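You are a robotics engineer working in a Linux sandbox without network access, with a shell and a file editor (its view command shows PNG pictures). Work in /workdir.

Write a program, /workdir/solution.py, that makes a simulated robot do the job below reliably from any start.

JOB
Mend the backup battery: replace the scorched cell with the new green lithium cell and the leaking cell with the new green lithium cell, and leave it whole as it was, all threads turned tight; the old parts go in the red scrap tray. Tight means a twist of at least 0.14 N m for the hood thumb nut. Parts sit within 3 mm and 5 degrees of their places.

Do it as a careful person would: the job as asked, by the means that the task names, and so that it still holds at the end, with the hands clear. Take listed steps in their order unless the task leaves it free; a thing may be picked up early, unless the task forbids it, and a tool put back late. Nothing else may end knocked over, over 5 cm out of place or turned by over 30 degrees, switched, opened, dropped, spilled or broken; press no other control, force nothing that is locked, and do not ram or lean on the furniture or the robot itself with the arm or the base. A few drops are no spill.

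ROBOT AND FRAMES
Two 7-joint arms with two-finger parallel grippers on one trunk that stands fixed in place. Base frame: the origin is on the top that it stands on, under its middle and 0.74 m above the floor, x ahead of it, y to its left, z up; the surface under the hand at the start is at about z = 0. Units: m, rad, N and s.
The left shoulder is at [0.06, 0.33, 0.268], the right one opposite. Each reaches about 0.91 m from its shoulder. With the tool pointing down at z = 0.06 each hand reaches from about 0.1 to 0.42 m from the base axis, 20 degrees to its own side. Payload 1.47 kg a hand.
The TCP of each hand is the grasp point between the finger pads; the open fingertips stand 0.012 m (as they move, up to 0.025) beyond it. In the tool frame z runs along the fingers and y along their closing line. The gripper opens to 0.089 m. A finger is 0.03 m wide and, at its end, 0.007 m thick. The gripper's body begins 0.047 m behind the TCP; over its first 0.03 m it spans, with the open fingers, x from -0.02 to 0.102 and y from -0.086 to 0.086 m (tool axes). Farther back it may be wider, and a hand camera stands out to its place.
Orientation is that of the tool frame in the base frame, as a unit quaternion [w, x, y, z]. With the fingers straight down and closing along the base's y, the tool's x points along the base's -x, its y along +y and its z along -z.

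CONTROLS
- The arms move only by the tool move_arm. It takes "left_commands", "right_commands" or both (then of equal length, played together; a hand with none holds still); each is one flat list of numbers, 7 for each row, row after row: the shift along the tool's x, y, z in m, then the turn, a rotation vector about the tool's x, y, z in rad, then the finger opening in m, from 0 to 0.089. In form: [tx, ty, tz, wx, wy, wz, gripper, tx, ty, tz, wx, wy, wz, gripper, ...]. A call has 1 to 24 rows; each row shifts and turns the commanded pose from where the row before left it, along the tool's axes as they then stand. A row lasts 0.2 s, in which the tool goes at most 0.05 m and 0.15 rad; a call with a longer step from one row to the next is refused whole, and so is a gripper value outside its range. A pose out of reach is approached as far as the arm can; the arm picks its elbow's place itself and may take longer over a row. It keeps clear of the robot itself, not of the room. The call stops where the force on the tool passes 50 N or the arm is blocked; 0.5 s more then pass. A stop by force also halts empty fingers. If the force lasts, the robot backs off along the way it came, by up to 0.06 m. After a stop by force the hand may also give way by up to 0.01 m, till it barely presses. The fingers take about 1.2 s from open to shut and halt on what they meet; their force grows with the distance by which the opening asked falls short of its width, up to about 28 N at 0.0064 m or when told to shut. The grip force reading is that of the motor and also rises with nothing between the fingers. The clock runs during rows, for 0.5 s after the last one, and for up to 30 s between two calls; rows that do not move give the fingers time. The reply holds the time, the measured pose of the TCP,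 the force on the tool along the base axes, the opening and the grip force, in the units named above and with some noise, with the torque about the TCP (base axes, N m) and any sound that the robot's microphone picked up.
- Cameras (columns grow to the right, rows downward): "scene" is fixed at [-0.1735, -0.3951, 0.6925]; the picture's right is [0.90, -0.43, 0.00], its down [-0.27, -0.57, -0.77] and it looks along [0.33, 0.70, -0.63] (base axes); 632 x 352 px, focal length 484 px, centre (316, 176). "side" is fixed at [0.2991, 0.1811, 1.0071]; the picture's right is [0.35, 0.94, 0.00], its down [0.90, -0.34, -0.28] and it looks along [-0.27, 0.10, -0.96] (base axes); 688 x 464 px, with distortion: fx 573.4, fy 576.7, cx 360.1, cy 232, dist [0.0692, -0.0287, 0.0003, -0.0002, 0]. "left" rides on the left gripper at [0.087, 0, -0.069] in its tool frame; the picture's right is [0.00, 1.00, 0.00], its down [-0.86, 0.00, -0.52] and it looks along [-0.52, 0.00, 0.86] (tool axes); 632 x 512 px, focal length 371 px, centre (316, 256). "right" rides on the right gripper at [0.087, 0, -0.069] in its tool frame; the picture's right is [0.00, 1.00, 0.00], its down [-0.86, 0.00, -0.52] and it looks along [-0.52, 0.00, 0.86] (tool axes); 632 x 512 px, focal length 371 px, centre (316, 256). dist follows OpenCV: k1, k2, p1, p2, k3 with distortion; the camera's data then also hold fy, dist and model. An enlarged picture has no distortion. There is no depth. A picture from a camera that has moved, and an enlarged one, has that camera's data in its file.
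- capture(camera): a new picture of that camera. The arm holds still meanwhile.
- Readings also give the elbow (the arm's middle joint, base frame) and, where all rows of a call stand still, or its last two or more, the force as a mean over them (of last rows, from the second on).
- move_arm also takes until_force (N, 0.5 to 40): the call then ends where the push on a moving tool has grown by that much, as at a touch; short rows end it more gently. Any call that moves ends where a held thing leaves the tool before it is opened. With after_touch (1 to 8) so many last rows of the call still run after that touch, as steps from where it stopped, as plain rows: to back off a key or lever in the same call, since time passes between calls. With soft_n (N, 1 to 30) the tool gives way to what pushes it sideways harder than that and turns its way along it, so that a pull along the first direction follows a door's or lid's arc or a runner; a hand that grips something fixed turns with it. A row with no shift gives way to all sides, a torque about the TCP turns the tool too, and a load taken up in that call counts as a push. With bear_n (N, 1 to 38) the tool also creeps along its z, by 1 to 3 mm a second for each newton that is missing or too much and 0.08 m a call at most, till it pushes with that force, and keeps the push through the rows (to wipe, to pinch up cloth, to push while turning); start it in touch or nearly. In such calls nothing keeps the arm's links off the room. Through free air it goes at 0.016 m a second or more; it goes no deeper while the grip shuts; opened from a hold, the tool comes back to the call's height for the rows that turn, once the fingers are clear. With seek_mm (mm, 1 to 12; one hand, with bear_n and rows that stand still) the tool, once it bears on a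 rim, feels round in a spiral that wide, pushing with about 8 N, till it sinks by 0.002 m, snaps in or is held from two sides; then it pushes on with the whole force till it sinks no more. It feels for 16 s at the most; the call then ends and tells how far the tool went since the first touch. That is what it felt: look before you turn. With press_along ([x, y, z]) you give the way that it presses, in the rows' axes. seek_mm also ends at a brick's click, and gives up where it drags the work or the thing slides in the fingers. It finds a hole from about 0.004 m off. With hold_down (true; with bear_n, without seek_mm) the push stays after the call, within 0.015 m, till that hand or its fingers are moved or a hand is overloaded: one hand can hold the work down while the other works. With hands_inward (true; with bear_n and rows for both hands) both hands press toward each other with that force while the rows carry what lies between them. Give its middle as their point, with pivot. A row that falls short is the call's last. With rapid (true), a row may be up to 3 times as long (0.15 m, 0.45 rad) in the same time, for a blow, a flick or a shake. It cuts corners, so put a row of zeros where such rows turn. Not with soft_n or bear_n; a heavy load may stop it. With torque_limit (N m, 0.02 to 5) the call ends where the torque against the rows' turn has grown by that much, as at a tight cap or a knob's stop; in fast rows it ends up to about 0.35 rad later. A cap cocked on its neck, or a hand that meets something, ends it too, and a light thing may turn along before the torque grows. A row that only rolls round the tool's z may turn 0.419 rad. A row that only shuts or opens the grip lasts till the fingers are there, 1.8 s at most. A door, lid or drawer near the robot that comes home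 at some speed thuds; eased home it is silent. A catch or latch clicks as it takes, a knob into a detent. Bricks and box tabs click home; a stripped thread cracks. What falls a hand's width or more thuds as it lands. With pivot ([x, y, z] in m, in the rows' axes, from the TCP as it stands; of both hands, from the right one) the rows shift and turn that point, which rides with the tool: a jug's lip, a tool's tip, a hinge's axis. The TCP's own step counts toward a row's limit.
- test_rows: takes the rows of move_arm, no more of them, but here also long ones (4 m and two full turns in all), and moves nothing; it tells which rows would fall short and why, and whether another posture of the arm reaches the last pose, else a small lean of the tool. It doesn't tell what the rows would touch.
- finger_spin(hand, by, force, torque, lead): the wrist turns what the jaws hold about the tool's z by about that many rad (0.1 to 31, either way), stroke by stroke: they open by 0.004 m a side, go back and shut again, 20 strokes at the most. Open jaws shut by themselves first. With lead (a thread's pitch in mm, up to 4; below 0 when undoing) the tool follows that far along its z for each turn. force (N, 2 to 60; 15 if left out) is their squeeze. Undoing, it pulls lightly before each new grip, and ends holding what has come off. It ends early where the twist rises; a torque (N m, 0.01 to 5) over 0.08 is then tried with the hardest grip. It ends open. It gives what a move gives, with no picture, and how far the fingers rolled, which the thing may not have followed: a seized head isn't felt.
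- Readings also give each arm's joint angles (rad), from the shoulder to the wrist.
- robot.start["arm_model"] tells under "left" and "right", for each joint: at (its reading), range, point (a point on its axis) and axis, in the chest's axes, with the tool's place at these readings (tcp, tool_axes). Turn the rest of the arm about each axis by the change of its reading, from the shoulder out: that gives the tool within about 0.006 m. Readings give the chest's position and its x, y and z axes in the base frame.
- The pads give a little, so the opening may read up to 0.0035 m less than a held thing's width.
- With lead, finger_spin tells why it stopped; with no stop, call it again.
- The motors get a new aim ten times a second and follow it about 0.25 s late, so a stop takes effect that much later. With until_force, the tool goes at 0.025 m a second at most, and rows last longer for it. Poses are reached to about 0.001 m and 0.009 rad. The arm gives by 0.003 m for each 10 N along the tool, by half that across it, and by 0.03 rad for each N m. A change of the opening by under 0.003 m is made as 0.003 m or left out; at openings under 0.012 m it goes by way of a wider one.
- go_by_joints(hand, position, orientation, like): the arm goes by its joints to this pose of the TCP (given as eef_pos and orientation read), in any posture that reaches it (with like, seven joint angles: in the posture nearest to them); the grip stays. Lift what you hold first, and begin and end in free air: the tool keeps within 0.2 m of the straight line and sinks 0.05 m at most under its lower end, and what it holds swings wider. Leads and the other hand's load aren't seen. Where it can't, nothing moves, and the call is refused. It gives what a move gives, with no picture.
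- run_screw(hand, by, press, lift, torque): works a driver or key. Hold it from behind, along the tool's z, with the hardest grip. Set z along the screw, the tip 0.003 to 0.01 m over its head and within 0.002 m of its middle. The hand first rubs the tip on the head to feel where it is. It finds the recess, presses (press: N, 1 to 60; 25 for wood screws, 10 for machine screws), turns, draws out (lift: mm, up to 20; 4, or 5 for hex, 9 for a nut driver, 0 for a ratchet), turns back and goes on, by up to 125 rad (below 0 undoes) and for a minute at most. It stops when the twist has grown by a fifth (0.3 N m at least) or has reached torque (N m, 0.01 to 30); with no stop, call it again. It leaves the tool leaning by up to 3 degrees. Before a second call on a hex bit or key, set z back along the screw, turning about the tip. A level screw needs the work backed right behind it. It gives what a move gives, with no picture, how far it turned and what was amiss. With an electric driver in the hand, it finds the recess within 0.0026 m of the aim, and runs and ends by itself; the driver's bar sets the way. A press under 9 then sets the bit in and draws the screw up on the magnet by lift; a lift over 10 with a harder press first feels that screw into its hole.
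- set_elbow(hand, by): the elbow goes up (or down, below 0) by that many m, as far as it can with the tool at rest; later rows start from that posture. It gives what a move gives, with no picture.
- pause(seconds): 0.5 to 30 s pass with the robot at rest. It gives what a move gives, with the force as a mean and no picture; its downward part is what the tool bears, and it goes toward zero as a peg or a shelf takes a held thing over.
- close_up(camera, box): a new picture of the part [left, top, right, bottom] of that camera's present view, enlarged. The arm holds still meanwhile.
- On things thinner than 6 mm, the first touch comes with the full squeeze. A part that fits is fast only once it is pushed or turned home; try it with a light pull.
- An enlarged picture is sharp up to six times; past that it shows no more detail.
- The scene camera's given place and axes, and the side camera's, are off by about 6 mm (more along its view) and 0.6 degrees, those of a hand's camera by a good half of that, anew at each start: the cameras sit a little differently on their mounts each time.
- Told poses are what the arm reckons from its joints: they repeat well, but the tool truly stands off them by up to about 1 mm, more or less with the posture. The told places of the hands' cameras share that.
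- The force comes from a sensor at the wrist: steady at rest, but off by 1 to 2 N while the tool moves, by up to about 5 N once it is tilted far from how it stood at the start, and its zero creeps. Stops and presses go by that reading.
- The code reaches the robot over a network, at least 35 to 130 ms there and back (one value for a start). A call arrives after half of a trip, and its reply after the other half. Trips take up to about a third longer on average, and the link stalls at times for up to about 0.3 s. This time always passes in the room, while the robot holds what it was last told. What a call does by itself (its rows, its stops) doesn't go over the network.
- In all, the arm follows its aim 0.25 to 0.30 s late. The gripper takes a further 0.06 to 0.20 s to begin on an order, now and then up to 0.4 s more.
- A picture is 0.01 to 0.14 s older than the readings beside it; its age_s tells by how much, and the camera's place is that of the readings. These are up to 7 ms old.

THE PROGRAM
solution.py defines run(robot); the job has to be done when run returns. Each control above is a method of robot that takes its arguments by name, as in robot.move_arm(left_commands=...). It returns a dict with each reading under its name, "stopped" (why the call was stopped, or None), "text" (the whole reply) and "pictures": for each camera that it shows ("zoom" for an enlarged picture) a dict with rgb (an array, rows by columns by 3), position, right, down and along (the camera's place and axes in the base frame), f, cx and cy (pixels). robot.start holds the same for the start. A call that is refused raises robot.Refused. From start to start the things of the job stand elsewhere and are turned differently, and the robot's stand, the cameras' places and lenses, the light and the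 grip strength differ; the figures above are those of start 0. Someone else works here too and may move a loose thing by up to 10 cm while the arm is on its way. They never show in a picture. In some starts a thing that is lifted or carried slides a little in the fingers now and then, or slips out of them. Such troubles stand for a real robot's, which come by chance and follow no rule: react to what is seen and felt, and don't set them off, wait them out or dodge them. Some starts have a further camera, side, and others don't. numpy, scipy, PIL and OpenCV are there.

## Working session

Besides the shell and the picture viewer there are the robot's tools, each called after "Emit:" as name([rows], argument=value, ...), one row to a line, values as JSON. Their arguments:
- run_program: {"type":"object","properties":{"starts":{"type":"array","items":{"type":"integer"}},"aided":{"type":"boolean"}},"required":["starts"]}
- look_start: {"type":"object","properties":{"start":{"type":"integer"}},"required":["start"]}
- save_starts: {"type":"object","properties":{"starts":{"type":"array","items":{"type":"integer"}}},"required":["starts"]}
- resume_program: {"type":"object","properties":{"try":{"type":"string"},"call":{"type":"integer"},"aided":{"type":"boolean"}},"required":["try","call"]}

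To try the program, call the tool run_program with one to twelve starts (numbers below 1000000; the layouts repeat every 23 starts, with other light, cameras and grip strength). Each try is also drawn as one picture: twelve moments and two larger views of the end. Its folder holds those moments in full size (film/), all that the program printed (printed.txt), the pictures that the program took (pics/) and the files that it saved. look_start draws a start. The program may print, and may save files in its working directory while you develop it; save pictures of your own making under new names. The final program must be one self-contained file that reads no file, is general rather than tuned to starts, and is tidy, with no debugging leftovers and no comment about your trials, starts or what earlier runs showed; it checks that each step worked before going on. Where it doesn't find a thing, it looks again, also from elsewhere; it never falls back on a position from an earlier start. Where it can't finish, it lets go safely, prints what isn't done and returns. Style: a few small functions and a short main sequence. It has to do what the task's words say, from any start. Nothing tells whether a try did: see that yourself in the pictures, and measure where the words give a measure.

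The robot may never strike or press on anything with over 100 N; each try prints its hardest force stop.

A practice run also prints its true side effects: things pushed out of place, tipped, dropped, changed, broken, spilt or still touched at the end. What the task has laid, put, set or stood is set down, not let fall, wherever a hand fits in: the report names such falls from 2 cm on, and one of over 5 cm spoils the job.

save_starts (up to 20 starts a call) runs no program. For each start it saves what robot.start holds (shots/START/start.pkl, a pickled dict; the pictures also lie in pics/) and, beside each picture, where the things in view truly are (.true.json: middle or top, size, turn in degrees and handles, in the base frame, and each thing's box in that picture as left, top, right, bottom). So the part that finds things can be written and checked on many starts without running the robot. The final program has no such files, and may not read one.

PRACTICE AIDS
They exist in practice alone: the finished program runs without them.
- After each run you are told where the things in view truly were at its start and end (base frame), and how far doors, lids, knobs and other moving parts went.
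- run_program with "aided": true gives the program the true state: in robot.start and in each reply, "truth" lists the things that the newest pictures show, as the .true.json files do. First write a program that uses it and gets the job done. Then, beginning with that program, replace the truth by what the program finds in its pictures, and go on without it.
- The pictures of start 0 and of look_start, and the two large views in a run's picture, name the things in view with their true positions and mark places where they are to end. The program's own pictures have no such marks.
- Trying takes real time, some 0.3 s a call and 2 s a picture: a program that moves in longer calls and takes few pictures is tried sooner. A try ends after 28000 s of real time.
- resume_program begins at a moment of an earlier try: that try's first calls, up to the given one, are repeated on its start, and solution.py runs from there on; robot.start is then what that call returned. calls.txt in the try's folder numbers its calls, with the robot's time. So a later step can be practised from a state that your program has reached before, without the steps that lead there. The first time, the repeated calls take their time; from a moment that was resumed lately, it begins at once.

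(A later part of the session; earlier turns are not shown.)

```bash
cd /workdir && wc -l src/*; cat > dev/brief.sh <<'E'
#!/bin/bash
grep -v -E '^#[0-9]+ ([0-9/]+ move|capture)' "$1/log.txt" | cut -c1-${2:-170}
E
chmod +x dev/brief.sh; dev/brief.sh runs/020_start10 | awk '/mount new cell 1/{exit}1'; grep -E '^#' runs/020_start10/log.txt | tail -1
```

```text
  155 src/a_motion.py
  207 src/b_vision.py
  225 src/c_room.py
  208 src/d_work.py
  250 src/e_job.py
 1045 total
===== survey 0
#11 16/7 set_ l 0 {'by': 0.3} p [0.2838, 0.0575, 0.3411] F [0.0, 0.1, 0.0] Tz -0.01 w 0.0888 J [0.3, -0.5, 0.4, 2.1, 0.2, 1.5, 1.9]  left hand out of reach, approached as
#15 20/9 set_ l 0 {'by': 0.3} p [0.3136, -0.1402, 0.3406] F [-0.1, 0.0, 0.1] Tz -0.01 w 0.0888 J [0.6, 0.2, 0.6, 1.5, -0.1, 1.5, 1.0]  left hand out of reach, approached 
#34 39/20 set_ l 0 {'by': 0.3} p [0.2749, -0.1143, 0.3399] F [0.0, 0.2, -0.1] Tz 0.0 w 0.0888 J [0.6, 0.1, 0.5, 1.7, -0.0, 1.4, -0.4]  left hand out of reach, approached 
find battery 0.479 (277 196 -2 up1.0: 0.48) (282 196 -2 up1.0: 0.36) (277 196 -2 up1.0: 0.48) (280 188 3 up1.0: 0.34) (265 198 -1 up1.0: 0.24) (276 199 -2 up1.0: 0.45)
confirm battery 0.480 [0.0000 0.0000 0.0000] [0.2765 0.1957 -0.0016] -87.545
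#47 70/41 set_ l 0 {'by': 0.3} p [0.2795, 0.1222, 0.2199] F [-0.1, 0.2, -0.1] Tz -0.01 w 0.0888 J [0.5, -0.6, 0.2, 2.6, 0.1, 1.1, 1.5]  left hand out of reach, approached
calibrated 20 [-0.50 0.37 -2.64 2.55 -2.73 -1.90] [0.42 0.79 9.70] 0.148
confirm battery 0.566 [1.44 1.52 1.69] [0.2779 0.1972 0.0001] -87.558
find tray 0.644 (197 24 27 up1.0: 0.64) (197 24 27 up1.0: 0.64) (198 24 27 up1.0: 0.60) (197 24 27 up1.0: 0.64) (197 24 27 up1.0: 0.64) (208 16 27 up1.0: 0.37)
confirm tray 0.771 [-0.0483 -0.0242 -0.0767] [0.1970 0.0236 0.0265] -79.037
find holder 0.594 (167 468 20 up1.0: 0.59) (166 471 18 up1.0: 0.54) (167 465 22 up1.0: 0.54) (174 495 19 up1.0: 0.26) (165 469 19 up1.0: 0.58) (169 468 20 up1.0: 0.56)
confirm holder 0.594 [0.0000 0.0000 0.0000] [0.1668 0.4683 0.0195] 82.052
find new cell 0.537 (183 368 65 up1.0: 0.54) (232 413 64 up1.0: 0.52) (289 -184 6 up0.0: 0.18) (275 -188 6 up0.0: 0.20) (275 -183 6 up0.0: 0.21) (186 -181 7 up0.0: 0.23)
confirm new cell 0.537 [-0.0048 0.0350 -0.0363] [0.1835 0.3679 0.0648] 24.098
find new cell 0.520 (232 413 64 up1.0: 0.52) (275 -183 6 up0.0: 0.21) (186 -181 7 up0.0: 0.23) (274 -189 6 up0.0: 0.20) (187 284 12 up0.0: 0.19) (289 -177 8 up0.0: 0.16)
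confirm new cell 0.520 [0.0000 0.0000 0.0000] [0.2321 0.4132 0.0644] 50.032
===== stand ready new cell 0
   (30 tests failed; last: left hand would fall short: row 8 (row 8: the arm would meet the robot's body; short by 0.073 m and 0.0 rad; no clear posture reaches the last 
   (30 tests failed; last: left hand would fall short: row 8 (row 8: the arm would meet the robot's body; short by 0.073 m and 0.0 rad; no clear posture reaches the last 
confirm new cell 0.650 [-0.0813 -0.0474 0.2920] [0.1834 0.3678 0.0651] 24.098
   (30 tests failed; last: left hand would fall short: row 7 (row 7: joint 2, 4 at its end (1 is at the shoulder); short by 0.041 m and 0.035 rad; no clear posture reache
   arrived [-0.02 -0.38 -0.80 1.91 0.14 -2.13]
   grip new cell 0.636 [-0.13 -0.35 0.20 -0.00 10.00 5.00] 0.649 [1.50 -0.36 0.90 0.00 29.09 -0.10]
   grip new cell 0.660 [-0.02 -0.20 0.19 0.00 10.00 -4.90] 0.673 [2.01 -0.16 1.01 0.00 37.10 1.37]
   arrived [-0.07 -0.50 0.03 5.33 5.32 -0.92]
   lower stopped in row 5 (left hand): the force on the tool changed by as much as was asked; the commanded pose now lies on the row's line, as far along as the tool got 
confirm new cell 0.689 [-0.5014 0.0986 -0.6603] [0.2677 0.3486 0.0643] 1.702
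===== stand ready new cell 0
===== make room 0
===== take off nut 0
confirm battery 0.584 [0.30 0.94 0.64] [0.2782 0.1982 0.0007] -87.665
confirm nut 0.717 [0.0297 -0.2861 -0.0675] [0.2752 0.2718 0.1076] -87.665
   arrived [-0.13 -0.43 -0.38 1.22 -1.59 -3.01]
   pull 0.400
   grip nut 0.689 [0.64 -0.31 -0.06 -0.00 9.87 -2.69] 0.702 [-0.61 -0.35 -1.32 -0.00 29.30 3.31]
   grip nut 0.654 [0.74 -0.34 -0.18 -0.00 9.32 -4.33] 0.656 [0.16 -0.32 -0.76 0.00 20.70 -0.67]
   arrived [-0.49 -0.07 -0.32 -2.18 3.40 0.93]
   lower stopped in row 5 (left hand): the force on the tool changed by as much as was asked; the commanded pose now lies on the row's line, as far along as the tool got 
confirm nut 0.790 [1.30 0.01 2.00] [0.3332 0.3319 0.0150] 29.599
===== take off nut 0
confirm battery 0.479 [-0.06 -0.79 -0.09] [0.2782 0.1974 0.0006] -87.620
confirm nut 0.555 [0.0082 0.0732 0.0025] [0.2813 0.1235 0.1076] -87.620
   arrived [0.24 -0.17 -0.19 -4.47 0.24 0.93]
   pull 0.300
   grip nut 0.546 [0.77 -0.48 -0.10 0.00 8.88 0.32] 0.551 [2.03 -0.45 1.18 -0.00 -6.78 1.69]
   grip nut 0.720 [0.79 -0.42 -0.02 -0.00 5.47 3.44] 0.721 [1.91 -0.34 1.09 -0.00 -9.91 0.94]
   arrived [0.61 -0.12 -0.11 -1.97 -1.67 -3.91]
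   lower stopped in row 6 (left hand): the force on the tool changed by as much as was asked; the commanded pose now lies on the row's line, as far along as the tool got 
confirm nut 0.788 [0.43 -1.58 1.99] [0.3171 0.0575 0.0150] -65.571
===== take off hood 0
confirm battery 0.502 [-0.0565 -0.1665 -0.1665] [0.2781 0.1972 0.0004] -87.529
confirm hood 0.759 [-0.0007 0.0056 0.1308] [0.2781 0.1972 0.0946] -87.667
   arrived [-0.59 -0.10 -0.43 -2.83 -0.06 3.95]
   grip hood 0.799 [0.25 0.02 -0.53 -0.00 0.94 -4.12] 0.799 [0.24 0.01 -0.56 -0.00 0.45 -4.05]
#415 473/335 set_ l 0 {'by': 0.3} p [0.1231, 0.14, 0.1482] F [0.1, 0.4, -0.4] Tz -0.01 w 0.052 J [1.0, -1.0, 0.3, 3.0, 0.3, 1.2, 1.1]  left hand out of reach, approached 
   grip hood 0.785 [-0.59 -0.41 -0.64 -0.00 1.03 -1.39] 0.785 [-0.59 -0.40 -0.66 0.00 1.44 -1.44]
#420 482/339 set_ l 0 {'by': 0.3} p [0.1233, 0.1393, 0.0341] F [-0.1, 0.5, -0.6] Tz -0.01 w 0.052 J [1.7, -0.6, -0.7, 3.2, -0.7, 0.6, 1.7]  left hand out of reach, approa
   arrived [-0.14 0.67 0.23 -4.57 -0.69 1.26]
   lower stopped in row 5 (left hand): the force on the tool changed by as much as was asked; the commanded pose now lies on the row's line, as far along as the tool got 
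#424 489/341 set_ l 0 {'by': 0.3} p [0.1231, 0.1401, 0.0688] F [0.2, 0.5, -0.2] Tz -0.02 w 0.0679 J [1.5, -0.8, -0.4, 3.2, -0.4, 0.8, 1.5]  left hand out of reach, approa
confirm hood 0.866 [-0.5224 -0.2135 0.5710] [0.1233 0.1394 0.0236] 2.430
===== take off board 0
#430 496/344 set_ l 0 {'by': 0.3} p [0.2285, 0.1954, 0.1443] F [0.1, 0.6, -0.3] Tz -0.01 w 0.0379 J [0.9, -0.9, -0.2, 3.0, -0.2, 1.1, -0.7]  left hand out of reach, appro
confirm battery 0.598 [-0.0034 -0.2160 0.0106] [0.2781 0.1970 0.0004] -87.473
confirm board 0.715 [0.0016 0.0392 0.2828] [0.2781 0.1970 0.0773] -87.557
   arrived [0.23 0.03 -0.47 0.06 -2.83 0.21]
   grip board 0.688 [0.57 0.20 -0.08 -0.00 -1.35 -2.67] 0.688 [0.56 0.20 -0.07 0.00 -1.51 -2.69]
#446 511/351 set_ l 0 {'by': 0.3} p [0.3161, 0.4439, 0.1498] F [0.2, 0.4, -0.6] Tz -0.01 w 0.0221 J [-0.0, -0.6, -0.4, 2.8, -0.3, 1.0, -0.9]  left hand out of reach, appr
   grip board 0.661 [-0.44 -0.26 0.05 0.00 -0.24 0.92] 0.661 [-0.44 -0.27 0.08 -0.00 -0.51 0.84]
#451 519/354 set_ l 0 {'by': 0.3} p [0.316, 0.4444, 0.0372] F [0.1, 0.4, -0.6] Tz -0.01 w 0.0221 J [0.0, -0.2, -0.5, 2.9, -0.3, 0.4, -1.0]  left hand out of reach, approa
   arrived [-0.49 -0.30 -0.23 1.49 -4.22 -2.02]
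   lower stopped in row 5 (left hand): the force on the tool changed by as much as was asked; the commanded pose now lies on the row's line, as far along as the tool got 
confirm board 0.566 [-0.03 -0.30 -1.32] [0.3159 0.4443 0.0017] -42.481
===== find bad cells 0
confirm battery 0.664 [0.0503 0.0964 -0.5430] [0.2782 0.1971 -0.0001] -87.637
rings [0.0381 0.1077 0.3574] [0.08 0.12 -1.24] [0.0473 0.1082 0.3480] [0.51 0.88 -0.41]
===== scrap old cell 0
confirm battery 0.605 [0.1914 0.1093 -0.6936] [0.2784 0.1972 -0.0008] -87.488
confirm old cell 0.621 [0.0196 0.4461 -0.2332] [0.2777 0.2126 0.0740] -87.488
   arrived [-0.29 0.31 -0.52 1.45 -1.38 -0.03]
confirm tray 0.864 [0.4126 -0.2149 0.6248] [0.1974 0.0234 0.0271] -79.106
   grip old cell 0.598 [0.18 -0.33 0.79 0.00 9.97 4.80] 0.642 [3.99 -0.31 4.43 0.00 38.03 -0.91]
   arrived [0.05 -0.10 -0.28 -0.00 2.77 5.65]
   lower stopped in row 6 (left hand): the force on the tool changed by as much as was asked; the commanded pose now lies on the row's line, as far along as the tool got 
confirm old cell 0.715 [0.36 -0.90 -0.09] [0.1938 0.0419 0.0689] -90.000
===== mount new cell 0
confirm new cell 0.628 [0.5779 0.0237 0.4779] [0.2683 0.3486 0.0648] 1.702
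   arrived [-1.00 -0.09 -0.08 0.03 -2.00 -2.29]
TROUBLE there is no place for the new cell
#845 963/536 move l 7  p [0.2679, 0.3484, 0.3398] F [-0.2, 0.1, 0.1] Tz -0.02 w 0.034 J [-0.1, -0.9, -0.0, 2.4, -0.0, 1.6, -0.1] 
```

```bash
cd /workdir && grep -n -A28 "take off nut" runs/020_start10/log.txt | head -50 | cut -c1-230; grep set_ runs/020_start10/log.txt | head -3 | cut -c130-400; grep -E "^ *(41[3-6]|42[0-4]) " runs/020_start10/calls.txt | cut -c1-200; head -c 600 runs/020_start10/calls.txt
```

```text
90:===== take off nut 0
91-#180 148/124 move l 1  p [0.2719, 0.3486, 0.108] F [-0.1, 0.6, 0.0] Tz 0.01 w 0.0379 J [0.2, -0.5, -0.3, 2.9, -0.2, 1.1, 0.1] 
92-#184 152/126 move l 15  p [0.3227, 0.2584, 0.1612] F [-0.1, 0.6, 0.0] Tz -0.01 w 0.0379 J [0.1, -0.6, 0.2, 2.8, 0.2, 1.0, 1.4] 
93-#185 capture
94-#187 154/127 move l 6  p [0.2268, 0.2839, 0.1615] F [-0.1, 0.5, -0.2] Tz -0.01 w 0.0379 J [0.1, -1.2, 0.1, 3.0, 0.1, 1.3, 1.4] 
95-#188 capture
96-confirm battery 0.584 [0.30 0.94 0.64] [0.2782 0.1982 0.0007] -87.665
97-confirm nut 0.717 [0.0297 -0.2861 -0.0675] [0.2752 0.2718 0.1076] -87.665
98-#192 156/129 move l 3  p [0.2753, 0.2727, 0.1612] F [-0.2, 0.3, -0.1] Tz -0.01 w 0.0379 J [0.1, -0.9, 0.2, 2.9, 0.1, 1.1, 1.4] 
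99-#193 158/130 move l 4 {'until_force': 4} p [0.2748, 0.2718, 0.1225] F [-0.1, 0.3, -0.1] Tz 0.0 w 0.0379 J [0.1, -0.8, 0.2, 3.0, 0.2, 1.0, 1.4] 
100-   arrived [-0.13 -0.43 -0.38 1.22 -1.59 -3.01]
101-#194 159/130 move l 1  p [0.2748, 0.2718, 0.1224] F [-0.1, 0.5, -0.2] Tz 0.0 w 0.0319 J [0.1, -0.8, 0.2, 3.0, 0.2, 1.0, 1.4] 
102-#195 162/131 move l 8  p [0.2753, 0.2722, 0.122] F [-0.1, 0.3, -0.1] Tz -0.01 w 0.0319 J [0.7, -0.9, -0.5, 3.0, -0.5, 1.0, -1.2] 
103-#196 162/131 move l 1  p [0.2753, 0.2722, 0.122] F [-0.1, 0.3, -0.2] Tz 0.0 w 0.0319 J [0.7, -0.9, -0.5, 3.0, -0.5, 1.0, -1.2] 
104-#197 164/132 move l 1  p [0.2753, 0.2724, 0.1221] F [-1.3, 0.5, 0.0] Tz -0.03 w 0.0208 J [0.7, -0.9, -0.5, 3.0, -0.5, 1.0, -1.2] 
105-#198 166/135 move l 8  p [0.275, 0.2717, 0.1224] F [-1.7, 0.5, 0.7] Tz -0.03 w 0.0204 J [0.1, -0.8, 0.2, 3.0, 0.2, 0.9, 1.4] 
106-#199 167/135 move l 1  p [0.2761, 0.272, 0.1223] F [-0.3, 0.4, -0.3] Tz -0.01 w 0.0316 J [0.1, -0.8, 0.2, 3.0, 0.2, 0.9, 1.4] 
107-#200 170/136 move l 8  p [0.2758, 0.2725, 0.1221] F [0.0, 0.5, -0.1] Tz -0.01 w 0.0316 J [0.7, -0.9, -0.5, 3.0, -0.5, 1.0, -1.2] 
108-#201 170/136 move l 1  p [0.2757, 0.2725, 0.122] F [0.0, 0.4, -0.3] Tz -0.01 w 0.0316 J [0.7, -0.9, -0.5, 3.0, -0.5, 1.0, -1.2] 
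109-#202 172/138 move l 1  p [0.2752, 0.2719, 0.1227] F [-2.5, 0.5, 0.6] Tz -0.01 w 0.0204 J [0.7, -0.9, -0.5, 3.0, -0.5, 1.0, -1.2] 
110-#203 174/141 move l 8  p [0.2751, 0.2717, 0.123] F [-1.8, 0.2, 1.5] Tz 0.02 w 0.0204 J [0.1, -0.8, 0.2, 3.0, 0.2, 1.0, 1.4] 
111-#204 175/141 move l 1  p [0.2754, 0.2717, 0.1231] F [-0.3, 0.5, -0.1] Tz 0.0 w 0.0316 J [0.1, -0.8, 0.2, 3.0, 0.2, 1.0, 1.4] 
112-#205 177/142 move l 8  p [0.2756, 0.272, 0.1225] F [-0.2, 0.4, -0.4] Tz -0.01 w 0.0316 J [0.7, -0.9, -0.5, 3.0, -0.5, 1.0, -1.2] 
113-#206 178/142 move l 1  p [0.2757, 0.2717, 0.1228] F [-0.2, 0.4, -0.3] Tz -0.01 w 0.0316 J [0.7, -0.9, -0.5, 3.0, -0.5, 1.0, -1.2] 
114-#207 180/143 move l 1  p [0.2752, 0.2719, 0.1227] F [-2.5, 0.9, -0.1] Tz -0.02 w 0.0204 J [0.7, -0.9, -0.5, 3.0, -0.5, 1.0, -1.2] 
115-#208 182/146 move l 8  p [0.275, 0.2717, 0.1231] F [0.3, 0.7, 0.2] Tz 0.01 w 0.0204 J [0.1, -0.8, 0.2, 3.0, 0.2, 1.0, 1.4] 
116-#209 183/147 move l 1  p [0.275, 0.2717, 0.1231] F [0.0, 0.4, 0.0] Tz -0.02 w 0.0316 J [0.1, -0.8, 0.2, 3.0, 0.2, 1.0, 1.4] 
117-#210 185/147 move l 8  p [0.2756, 0.272, 0.1235] F [-0.2, 0.4, -0.2] Tz -0.01 w 0.0316 J [0.7, -0.9, -0.5, 3.0, -0.5, 1.0, -1.2] 
118-#211 186/148 move l 1  p [0.2755, 0.272, 0.1234] F [-0.1, 0.3, -0.1] Tz -0.02 w 0.0316 J [0.7, -0.9, -0.5, 3.0, -0.5, 1.0, -1.2] 
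--
198:===== take off nut 0
199-#288 302/227 move l 1  p [0.3316, 0.3321, 0.0678] F [-0.1, 0.6, 0.0] Tz -0.01 w 0.0376 J [0.1, -0.4, -0.1, 2.9, -0.1, 0.6, 0.6] 
200-#292 306/228 move l 14  p [0.3184, 0.0893, 0.1627] F [-0.3, 0.4, 0.0] Tz 0.0 w 0.0376 J [0.3, -0.3, 0.5, 2.5, 0.2, 0.9, 1.4] 
201-#293 capture
202-#295 308/229 move l 5  p [0.2452, 0.1587, 0.1625] F [0.0, 0.5, -0.2] Tz -0.01 w 0.0376 J [0.4, -0.8, 0.4, 2.8, 0.3, 1.1, 1.3] 
203-#296 capture
204-confirm battery 0.479 [-0.06 -0.79 -0.09] [0.2782 0.1974 0.0006] -87.620
205-confirm nut 0.555 [0.0082 0.0732 0.0025] [0.2813 0.1235 0.1076] -87.620
206-#300 310/231 move l 3  p [0.2817, 0.1237, 0.1625] F [0.0, 0.5, -0.1] Tz -0.01 w 0.0376 J [0.3, -0.5, 0.4, 2.7, 0.3, 1.0, 1.4] 
207-#301 312/232 move l 5 {'until_force': 4} p [0.2813, 0.1238, 0.1223] F [0.3, 0.3, -0.1] Tz -0.01 w 0.0376 J [0.3, -0.5, 0.4, 2.8, 0.3, 0.8, 1.4] 
208-   arrived [0.24 -0.17 -0.19 -4.47 0.24 0.93]
209-#302 313/232 move l 1  p [0.2814, 0.1236, 0.1223] F [0.0, 0.5, 0.0] Tz -0.01 w 0.0316 J [0.3, -0.5, 0.4, 2.8, 0.3, 0.8, 1.4] 
210-#303 315/233 move l 8  p [0.2811, 0.1237, 0.122] F [-0.1, 0.6, 0.0] Tz -0.01 w 0.0316 J [0.9, -0.4, -0.1, 2.8, -0.1, 0.8, -1.5] 
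211-#304 316/233 move l 1  p [0.2811, 0.1236, 0.1221] F [0.0, 0.5, -0.1] Tz -0.02 w 0.0316 J [0.9, -0.4, -0.1, 2.8, -0.1, 0.8, -1.5] 
212-#305 317/234 move l 1  p [0.281, 0.1237, 0.1221] F [-0.8, 0.5, 0.0] Tz -0.01 w 0.0221 J [0.9, -0.4, -0.1, 2.8, -0.1, 0.8, -1.5] 
213-#306 320/237 move l 8  p [0.2813, 0.1238, 0.1224] F [-0.2, 1.0, 0.7] Tz 0.01 w 0.0221 J [0.3, -0.5, 0.4, 2.8, 0.3, 0.8, 1.4] 
214-#307 321/238 move l 1  p [0.2813, 0.1238, 0.1224] F [-0.1, 0.5, 0.1] Tz -0.01 w 0.0319 J [0.3, -0.5, 0.4, 2.8, 0.3, 0.8, 1.4] 
215-#308 323/239 move l 8  p [0.2814, 0.1232, 0.122] F [0.1, 0.4, 0.0] Tz -0.01 w 0.0319 J [0.9, -0.4, -0.1, 2.8, -0.1, 0.8, -1.5] 
216-#309 324/239 move l 1  p [0.2813, 0.1232, 0.122] F [0.0, 0.6, -0.3] Tz -0.01 w 0.0319 J [0.9, -0.4, -0.1, 2.8, -0.1, 0.8, -1.5] 
217-#310 325/241 move l 1  p [0.281, 0.1236, 0.1219] F [-1.7, 2.2, 0.2] Tz -0.01 w 0.0221 J [0.9, -0.4, -0.1, 2.8, -0.1, 0.8, -1.5] 
9]  left hand out of reach, approached as far as the arm can: row 1
1.0]  left hand out of reach, approached as far as the arm can: row 1
0.4]  left hand out of reach, approached as far as the arm can: row 1
413 468.2 s test_rows
414 472.0 s move_arm
415 473.2 s set_elbow
416 473.3 s capture
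420 482.5 s set_elbow
421 484.0 s move_arm
422 485.2 s move_arm
423 487.5 s move_arm
424 488.6 s set_elbow
1 3.7 s move_arm
2 4.5 s move_arm
3 4.6 s test_rows
4 8.0 s move_arm
5 8.1 s capture
6 8.2 s test_rows
7 11.3 s move_arm
8 11.3 s capture
9 11.4 s test_rows
10 14.5 s move_arm
11 15.8 s set_elbow
12 15.9 s capture
13 16.0 s test_rows
14 19.4 s move_arm
15 20.4 s set_elbow
16 20.5 s capture
17 20.6 s test_rows
18 22.4 s move_arm
19 22.5 s capture
20 22.6 s test_rows
21 25.0 s move_arm
22 25.1 s capture
23 25.2 s test_rows
24 28.2 s move_arm
25 28.3 s capture
26 28.4 s test_rows
27 31.7 s move_arm
28 31.8 s capture
29 31.9 s test_rows
30 34.9 s move_arm
31 35.0 s capture
32 35.1 s test_rows
33 3
```

View /workdir/runs/020_start10/film.png

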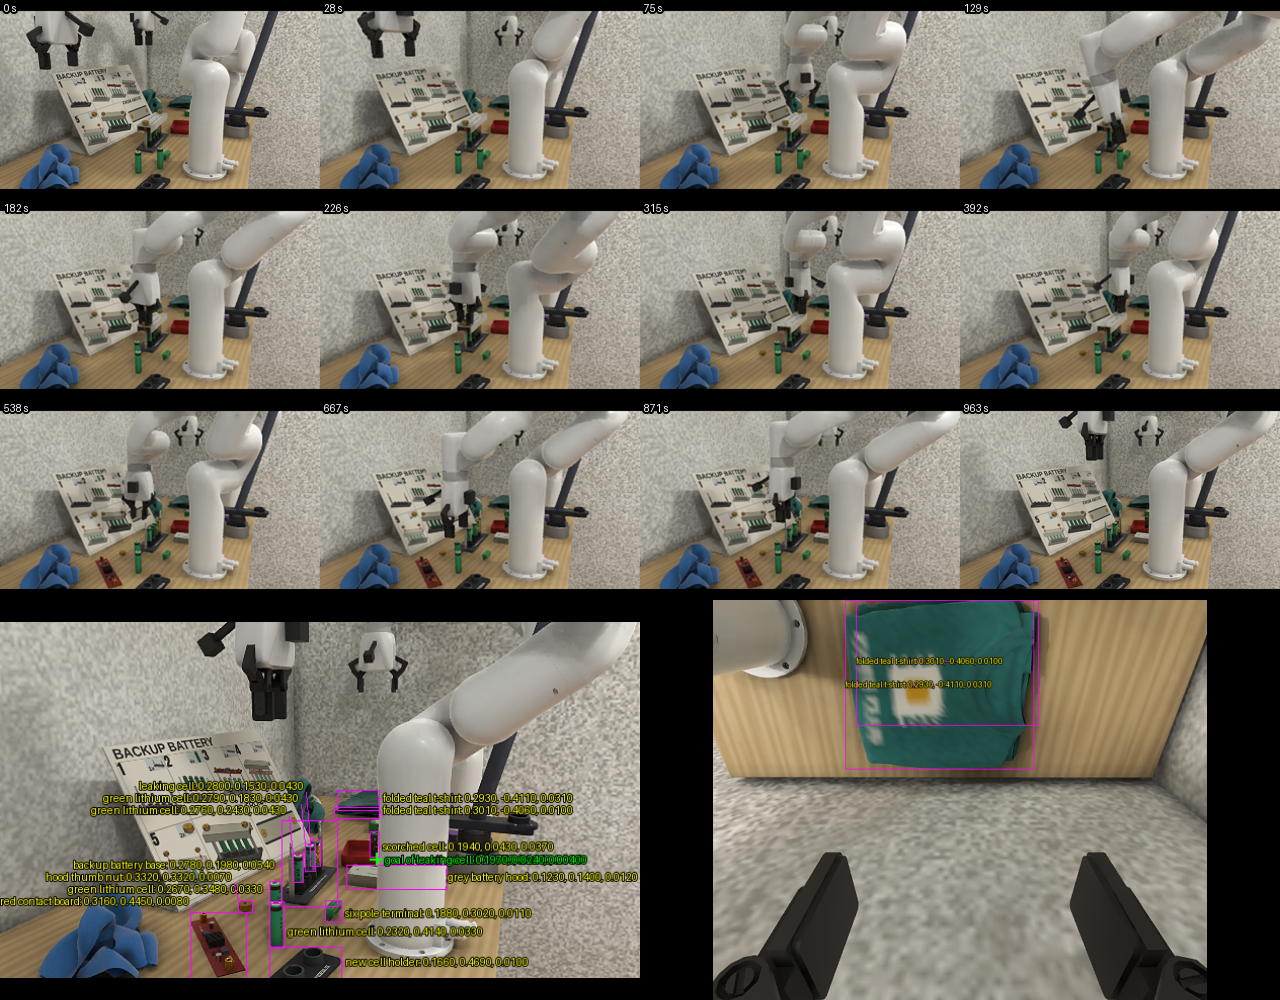

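```bash
cd /workdir; ls; wc -l src/*.py dev/*; cat src/a_motion.py
```

```text
dev
pics
runs
shots
solution.py
src
start0
    155 src/a_motion.py
    207 src/b_vision.py
    225 src/c_room.py
    208 src/d_work.py
    250 src/e_job.py
      0 dev/__pycache__
      2 dev/brief.sh
     88 dev/ex.py
     64 dev/harness.py
     13 dev/load.py
     11 dev/mont.py
      3 dev/pp.sh
     31 dev/proxy.py
     34 dev/vis.py
   1291 total
import itertools

import cv2
import numpy as np
from scipy.optimize import least_squares
from scipy.spatial.transform import Rotation

SHOULDER = np.array([0.06, 0.33])
ROOMY = 0.20
WIDE = 0.089
DOWN = np.diag([-1.0, 1.0, -1.0, 1.0])
inv, norm = np.linalg.inv, np.linalg.norm


class Trouble(Exception):
    """A step did not work."""


def shift(x=0.0, y=0.0, z=0.0):
    pose = np.eye(4)
    pose[:3, 3] = x, y, z
    return pose


def turn(x=0.0, y=0.0, z=0.0):
    pose = np.eye(4)
    pose[:3, :3] = Rotation.from_rotvec([x, y, z]).as_matrix()
    return pose


def from_step(step):
    return shift(*step[:3]) @ turn(*step[3:6])


def to_step(pose):
    return np.r_[pose[:3, 3], Rotation.from_matrix(pose[:3, :3]).as_rotvec()]


def apply(pose, points):
    return points @ pose[:3, :3].T + pose[:3, 3]


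def yaw_of(pose):
    return np.arctan2(-pose[..., 0, 1], pose[..., 1, 1])


def tool_pose(position, yaw, tilt=0.0):
    """Fingers down, camera looking along yaw; a positive tilt lowers the camera's side."""
    return shift(*position) @ turn(z=yaw) @ turn(y=-tilt) @ DOWN


def bearing(point):
    return np.arctan2(point[..., 1] - SHOULDER[1], point[..., 0] - SHOULDER[0])


def radius(point):
    return norm(point[..., :2] - SHOULDER, axis=-1)


def wrist_roll(pose):
    """The hand's yaw against the arm's bearing; the wrist cannot pass through zero."""
    return (bearing(pose[..., :3, 3]) - yaw_of(pose)) % (2 * np.pi)


def awkwardness(pose):
    return abs(wrist_roll(pose) - np.pi)


def spins(pose, count):
    return [pose @ turn(z=2 * np.pi * k / count) for k in range(count)]


def route(start, goal, height):
    """Poses up to that height, round the arm's column and down to the goal."""
    ends = [pose[:3, 3] for pose in (start, goal)]
    leans = [turn(z=-yaw_of(pose)) @ shift(*-pose[:3, 3]) @ pose for pose in (start, goal)]
    lean = to_step(inv(leans[0]) @ leans[1])
    length = norm(ends[1][:2] - ends[0][:2])
    count = int(max(length / 0.05, abs(wrist_roll(goal) - wrist_roll(start)) / 0.5, norm(lean) / 0.3)) + 1
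    poses = []
    for t in np.linspace(0, 1, count + 1):
        point = (1 - t) * ends[0][:2] + t * ends[1][:2]
        least = min(ROOMY, radius(ends[0]) + 3 * t * length, radius(ends[1]) + 3 * (1 - t) * length)
        point = SHOULDER + (point - SHOULDER) * max(1, least / radius(point))
        yaw = bearing(point) - (1 - t) * wrist_roll(start) - t * wrist_roll(goal)
        poses.append(shift(*point, height) @ turn(z=yaw) @ leans[0] @ from_step(t * lean))
    return poses + [goal]


class Arm:
    """Moves one arm to absolute poses and keeps track of its commanded pose."""

    def __init__(self, robot, side):
        self.robot, self.side, self.reply = robot, side, robot.start
        self.aim, self.opening = self.pose(), WIDE

    def read(self, name):
        return np.array(self.reply[f"{self.side}_{name}"])

    def pose(self):
        w, x, y, z = self.read("orientation")
        return from_step(np.r_[self.read("eef_pos"), Rotation.from_quat([x, y, z, w]).as_rotvec()])

    def commands(self, steps):
        return {f"{self.side}_commands": [float(v) for step in steps for v in (*step, self.opening)]}

    def send(self, steps, trust=0.0, **limits):
        """Plays rows; returns why they stopped, or None."""
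        for first in range(0, len(steps), 24):
            self.reply = self.robot.move_arm(**self.commands(steps[first:first + 24]), **limits)
            for step in steps[first:first + 24]:
                self.aim = self.aim @ from_step(step)
            miss = to_step(inv(self.aim) @ self.pose())
            if self.reply["stopped"] or norm(miss[:3]) > 0.006:
                self.aim = self.pose()
                return self.reply["stopped"] or "out of reach"
            self.aim = self.aim @ from_step(trust * miss)
        return None

    def move(self, poses, pace=0.045, trust=0.4, **limits):
        steps, here = [], self.aim
        for pose in poses:
            whole = to_step(inv(here) @ pose)
            count = int(max(norm(whole[:3]) / pace, norm(whole[3:]) / 0.14)) + 1
            back = turn(*-whole[3:] / count)[:3, :3]
            steps += [np.r_[np.linalg.matrix_power(back, k) @ whole[:3], whole[3:]] / count for k in range(count)]
            here = pose
        return self.send(steps, trust, **limits)

    def reaches(self, poses):
        steps = [to_step(inv(a) @ b) for a, b in zip([self.aim] + poses, poses)]
        return "every row is in reach" in self.robot.test_rows(**self.commands(steps))["text"]

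    def fingers(self, opening):
        self.opening = opening
        self.send([np.zeros(6)])
        return float(self.read("gripper_width"))

    def straighten(self):
        """Brings the elbow back up over the line from the shoulder to the hand."""
        if abs(np.sin(self.read("joint angles")[2])) > 0.5:
            self.reply = self.robot.set_elbow(hand=self.side, by=0.3)

    def unfold(self):
        """Turns a twisted shoulder back; needs free air round the hand."""
        if abs(self.read("joint angles")[2]) > 1.2:
            like = [-bearing(self.aim[:3, 3]), -0.6, 0, 2.3, 0, 1.4, np.pi - wrist_roll(self.aim)]
            self.reply = self.robot.go_by_joints(hand=self.side, position=self.read("eef_pos").tolist(),
                                                 orientation=self.read("orientation").tolist(), like=list(map(float, like)))
            self.aim = self.pose()

    def felt(self):
        """Mean force and torque at rest."""
        self.send([np.zeros(6)] * 2)
        return np.r_[self.read("contact_force"), self.read("ft_torque")]wc: dev/__pycache__: Is a directory
```

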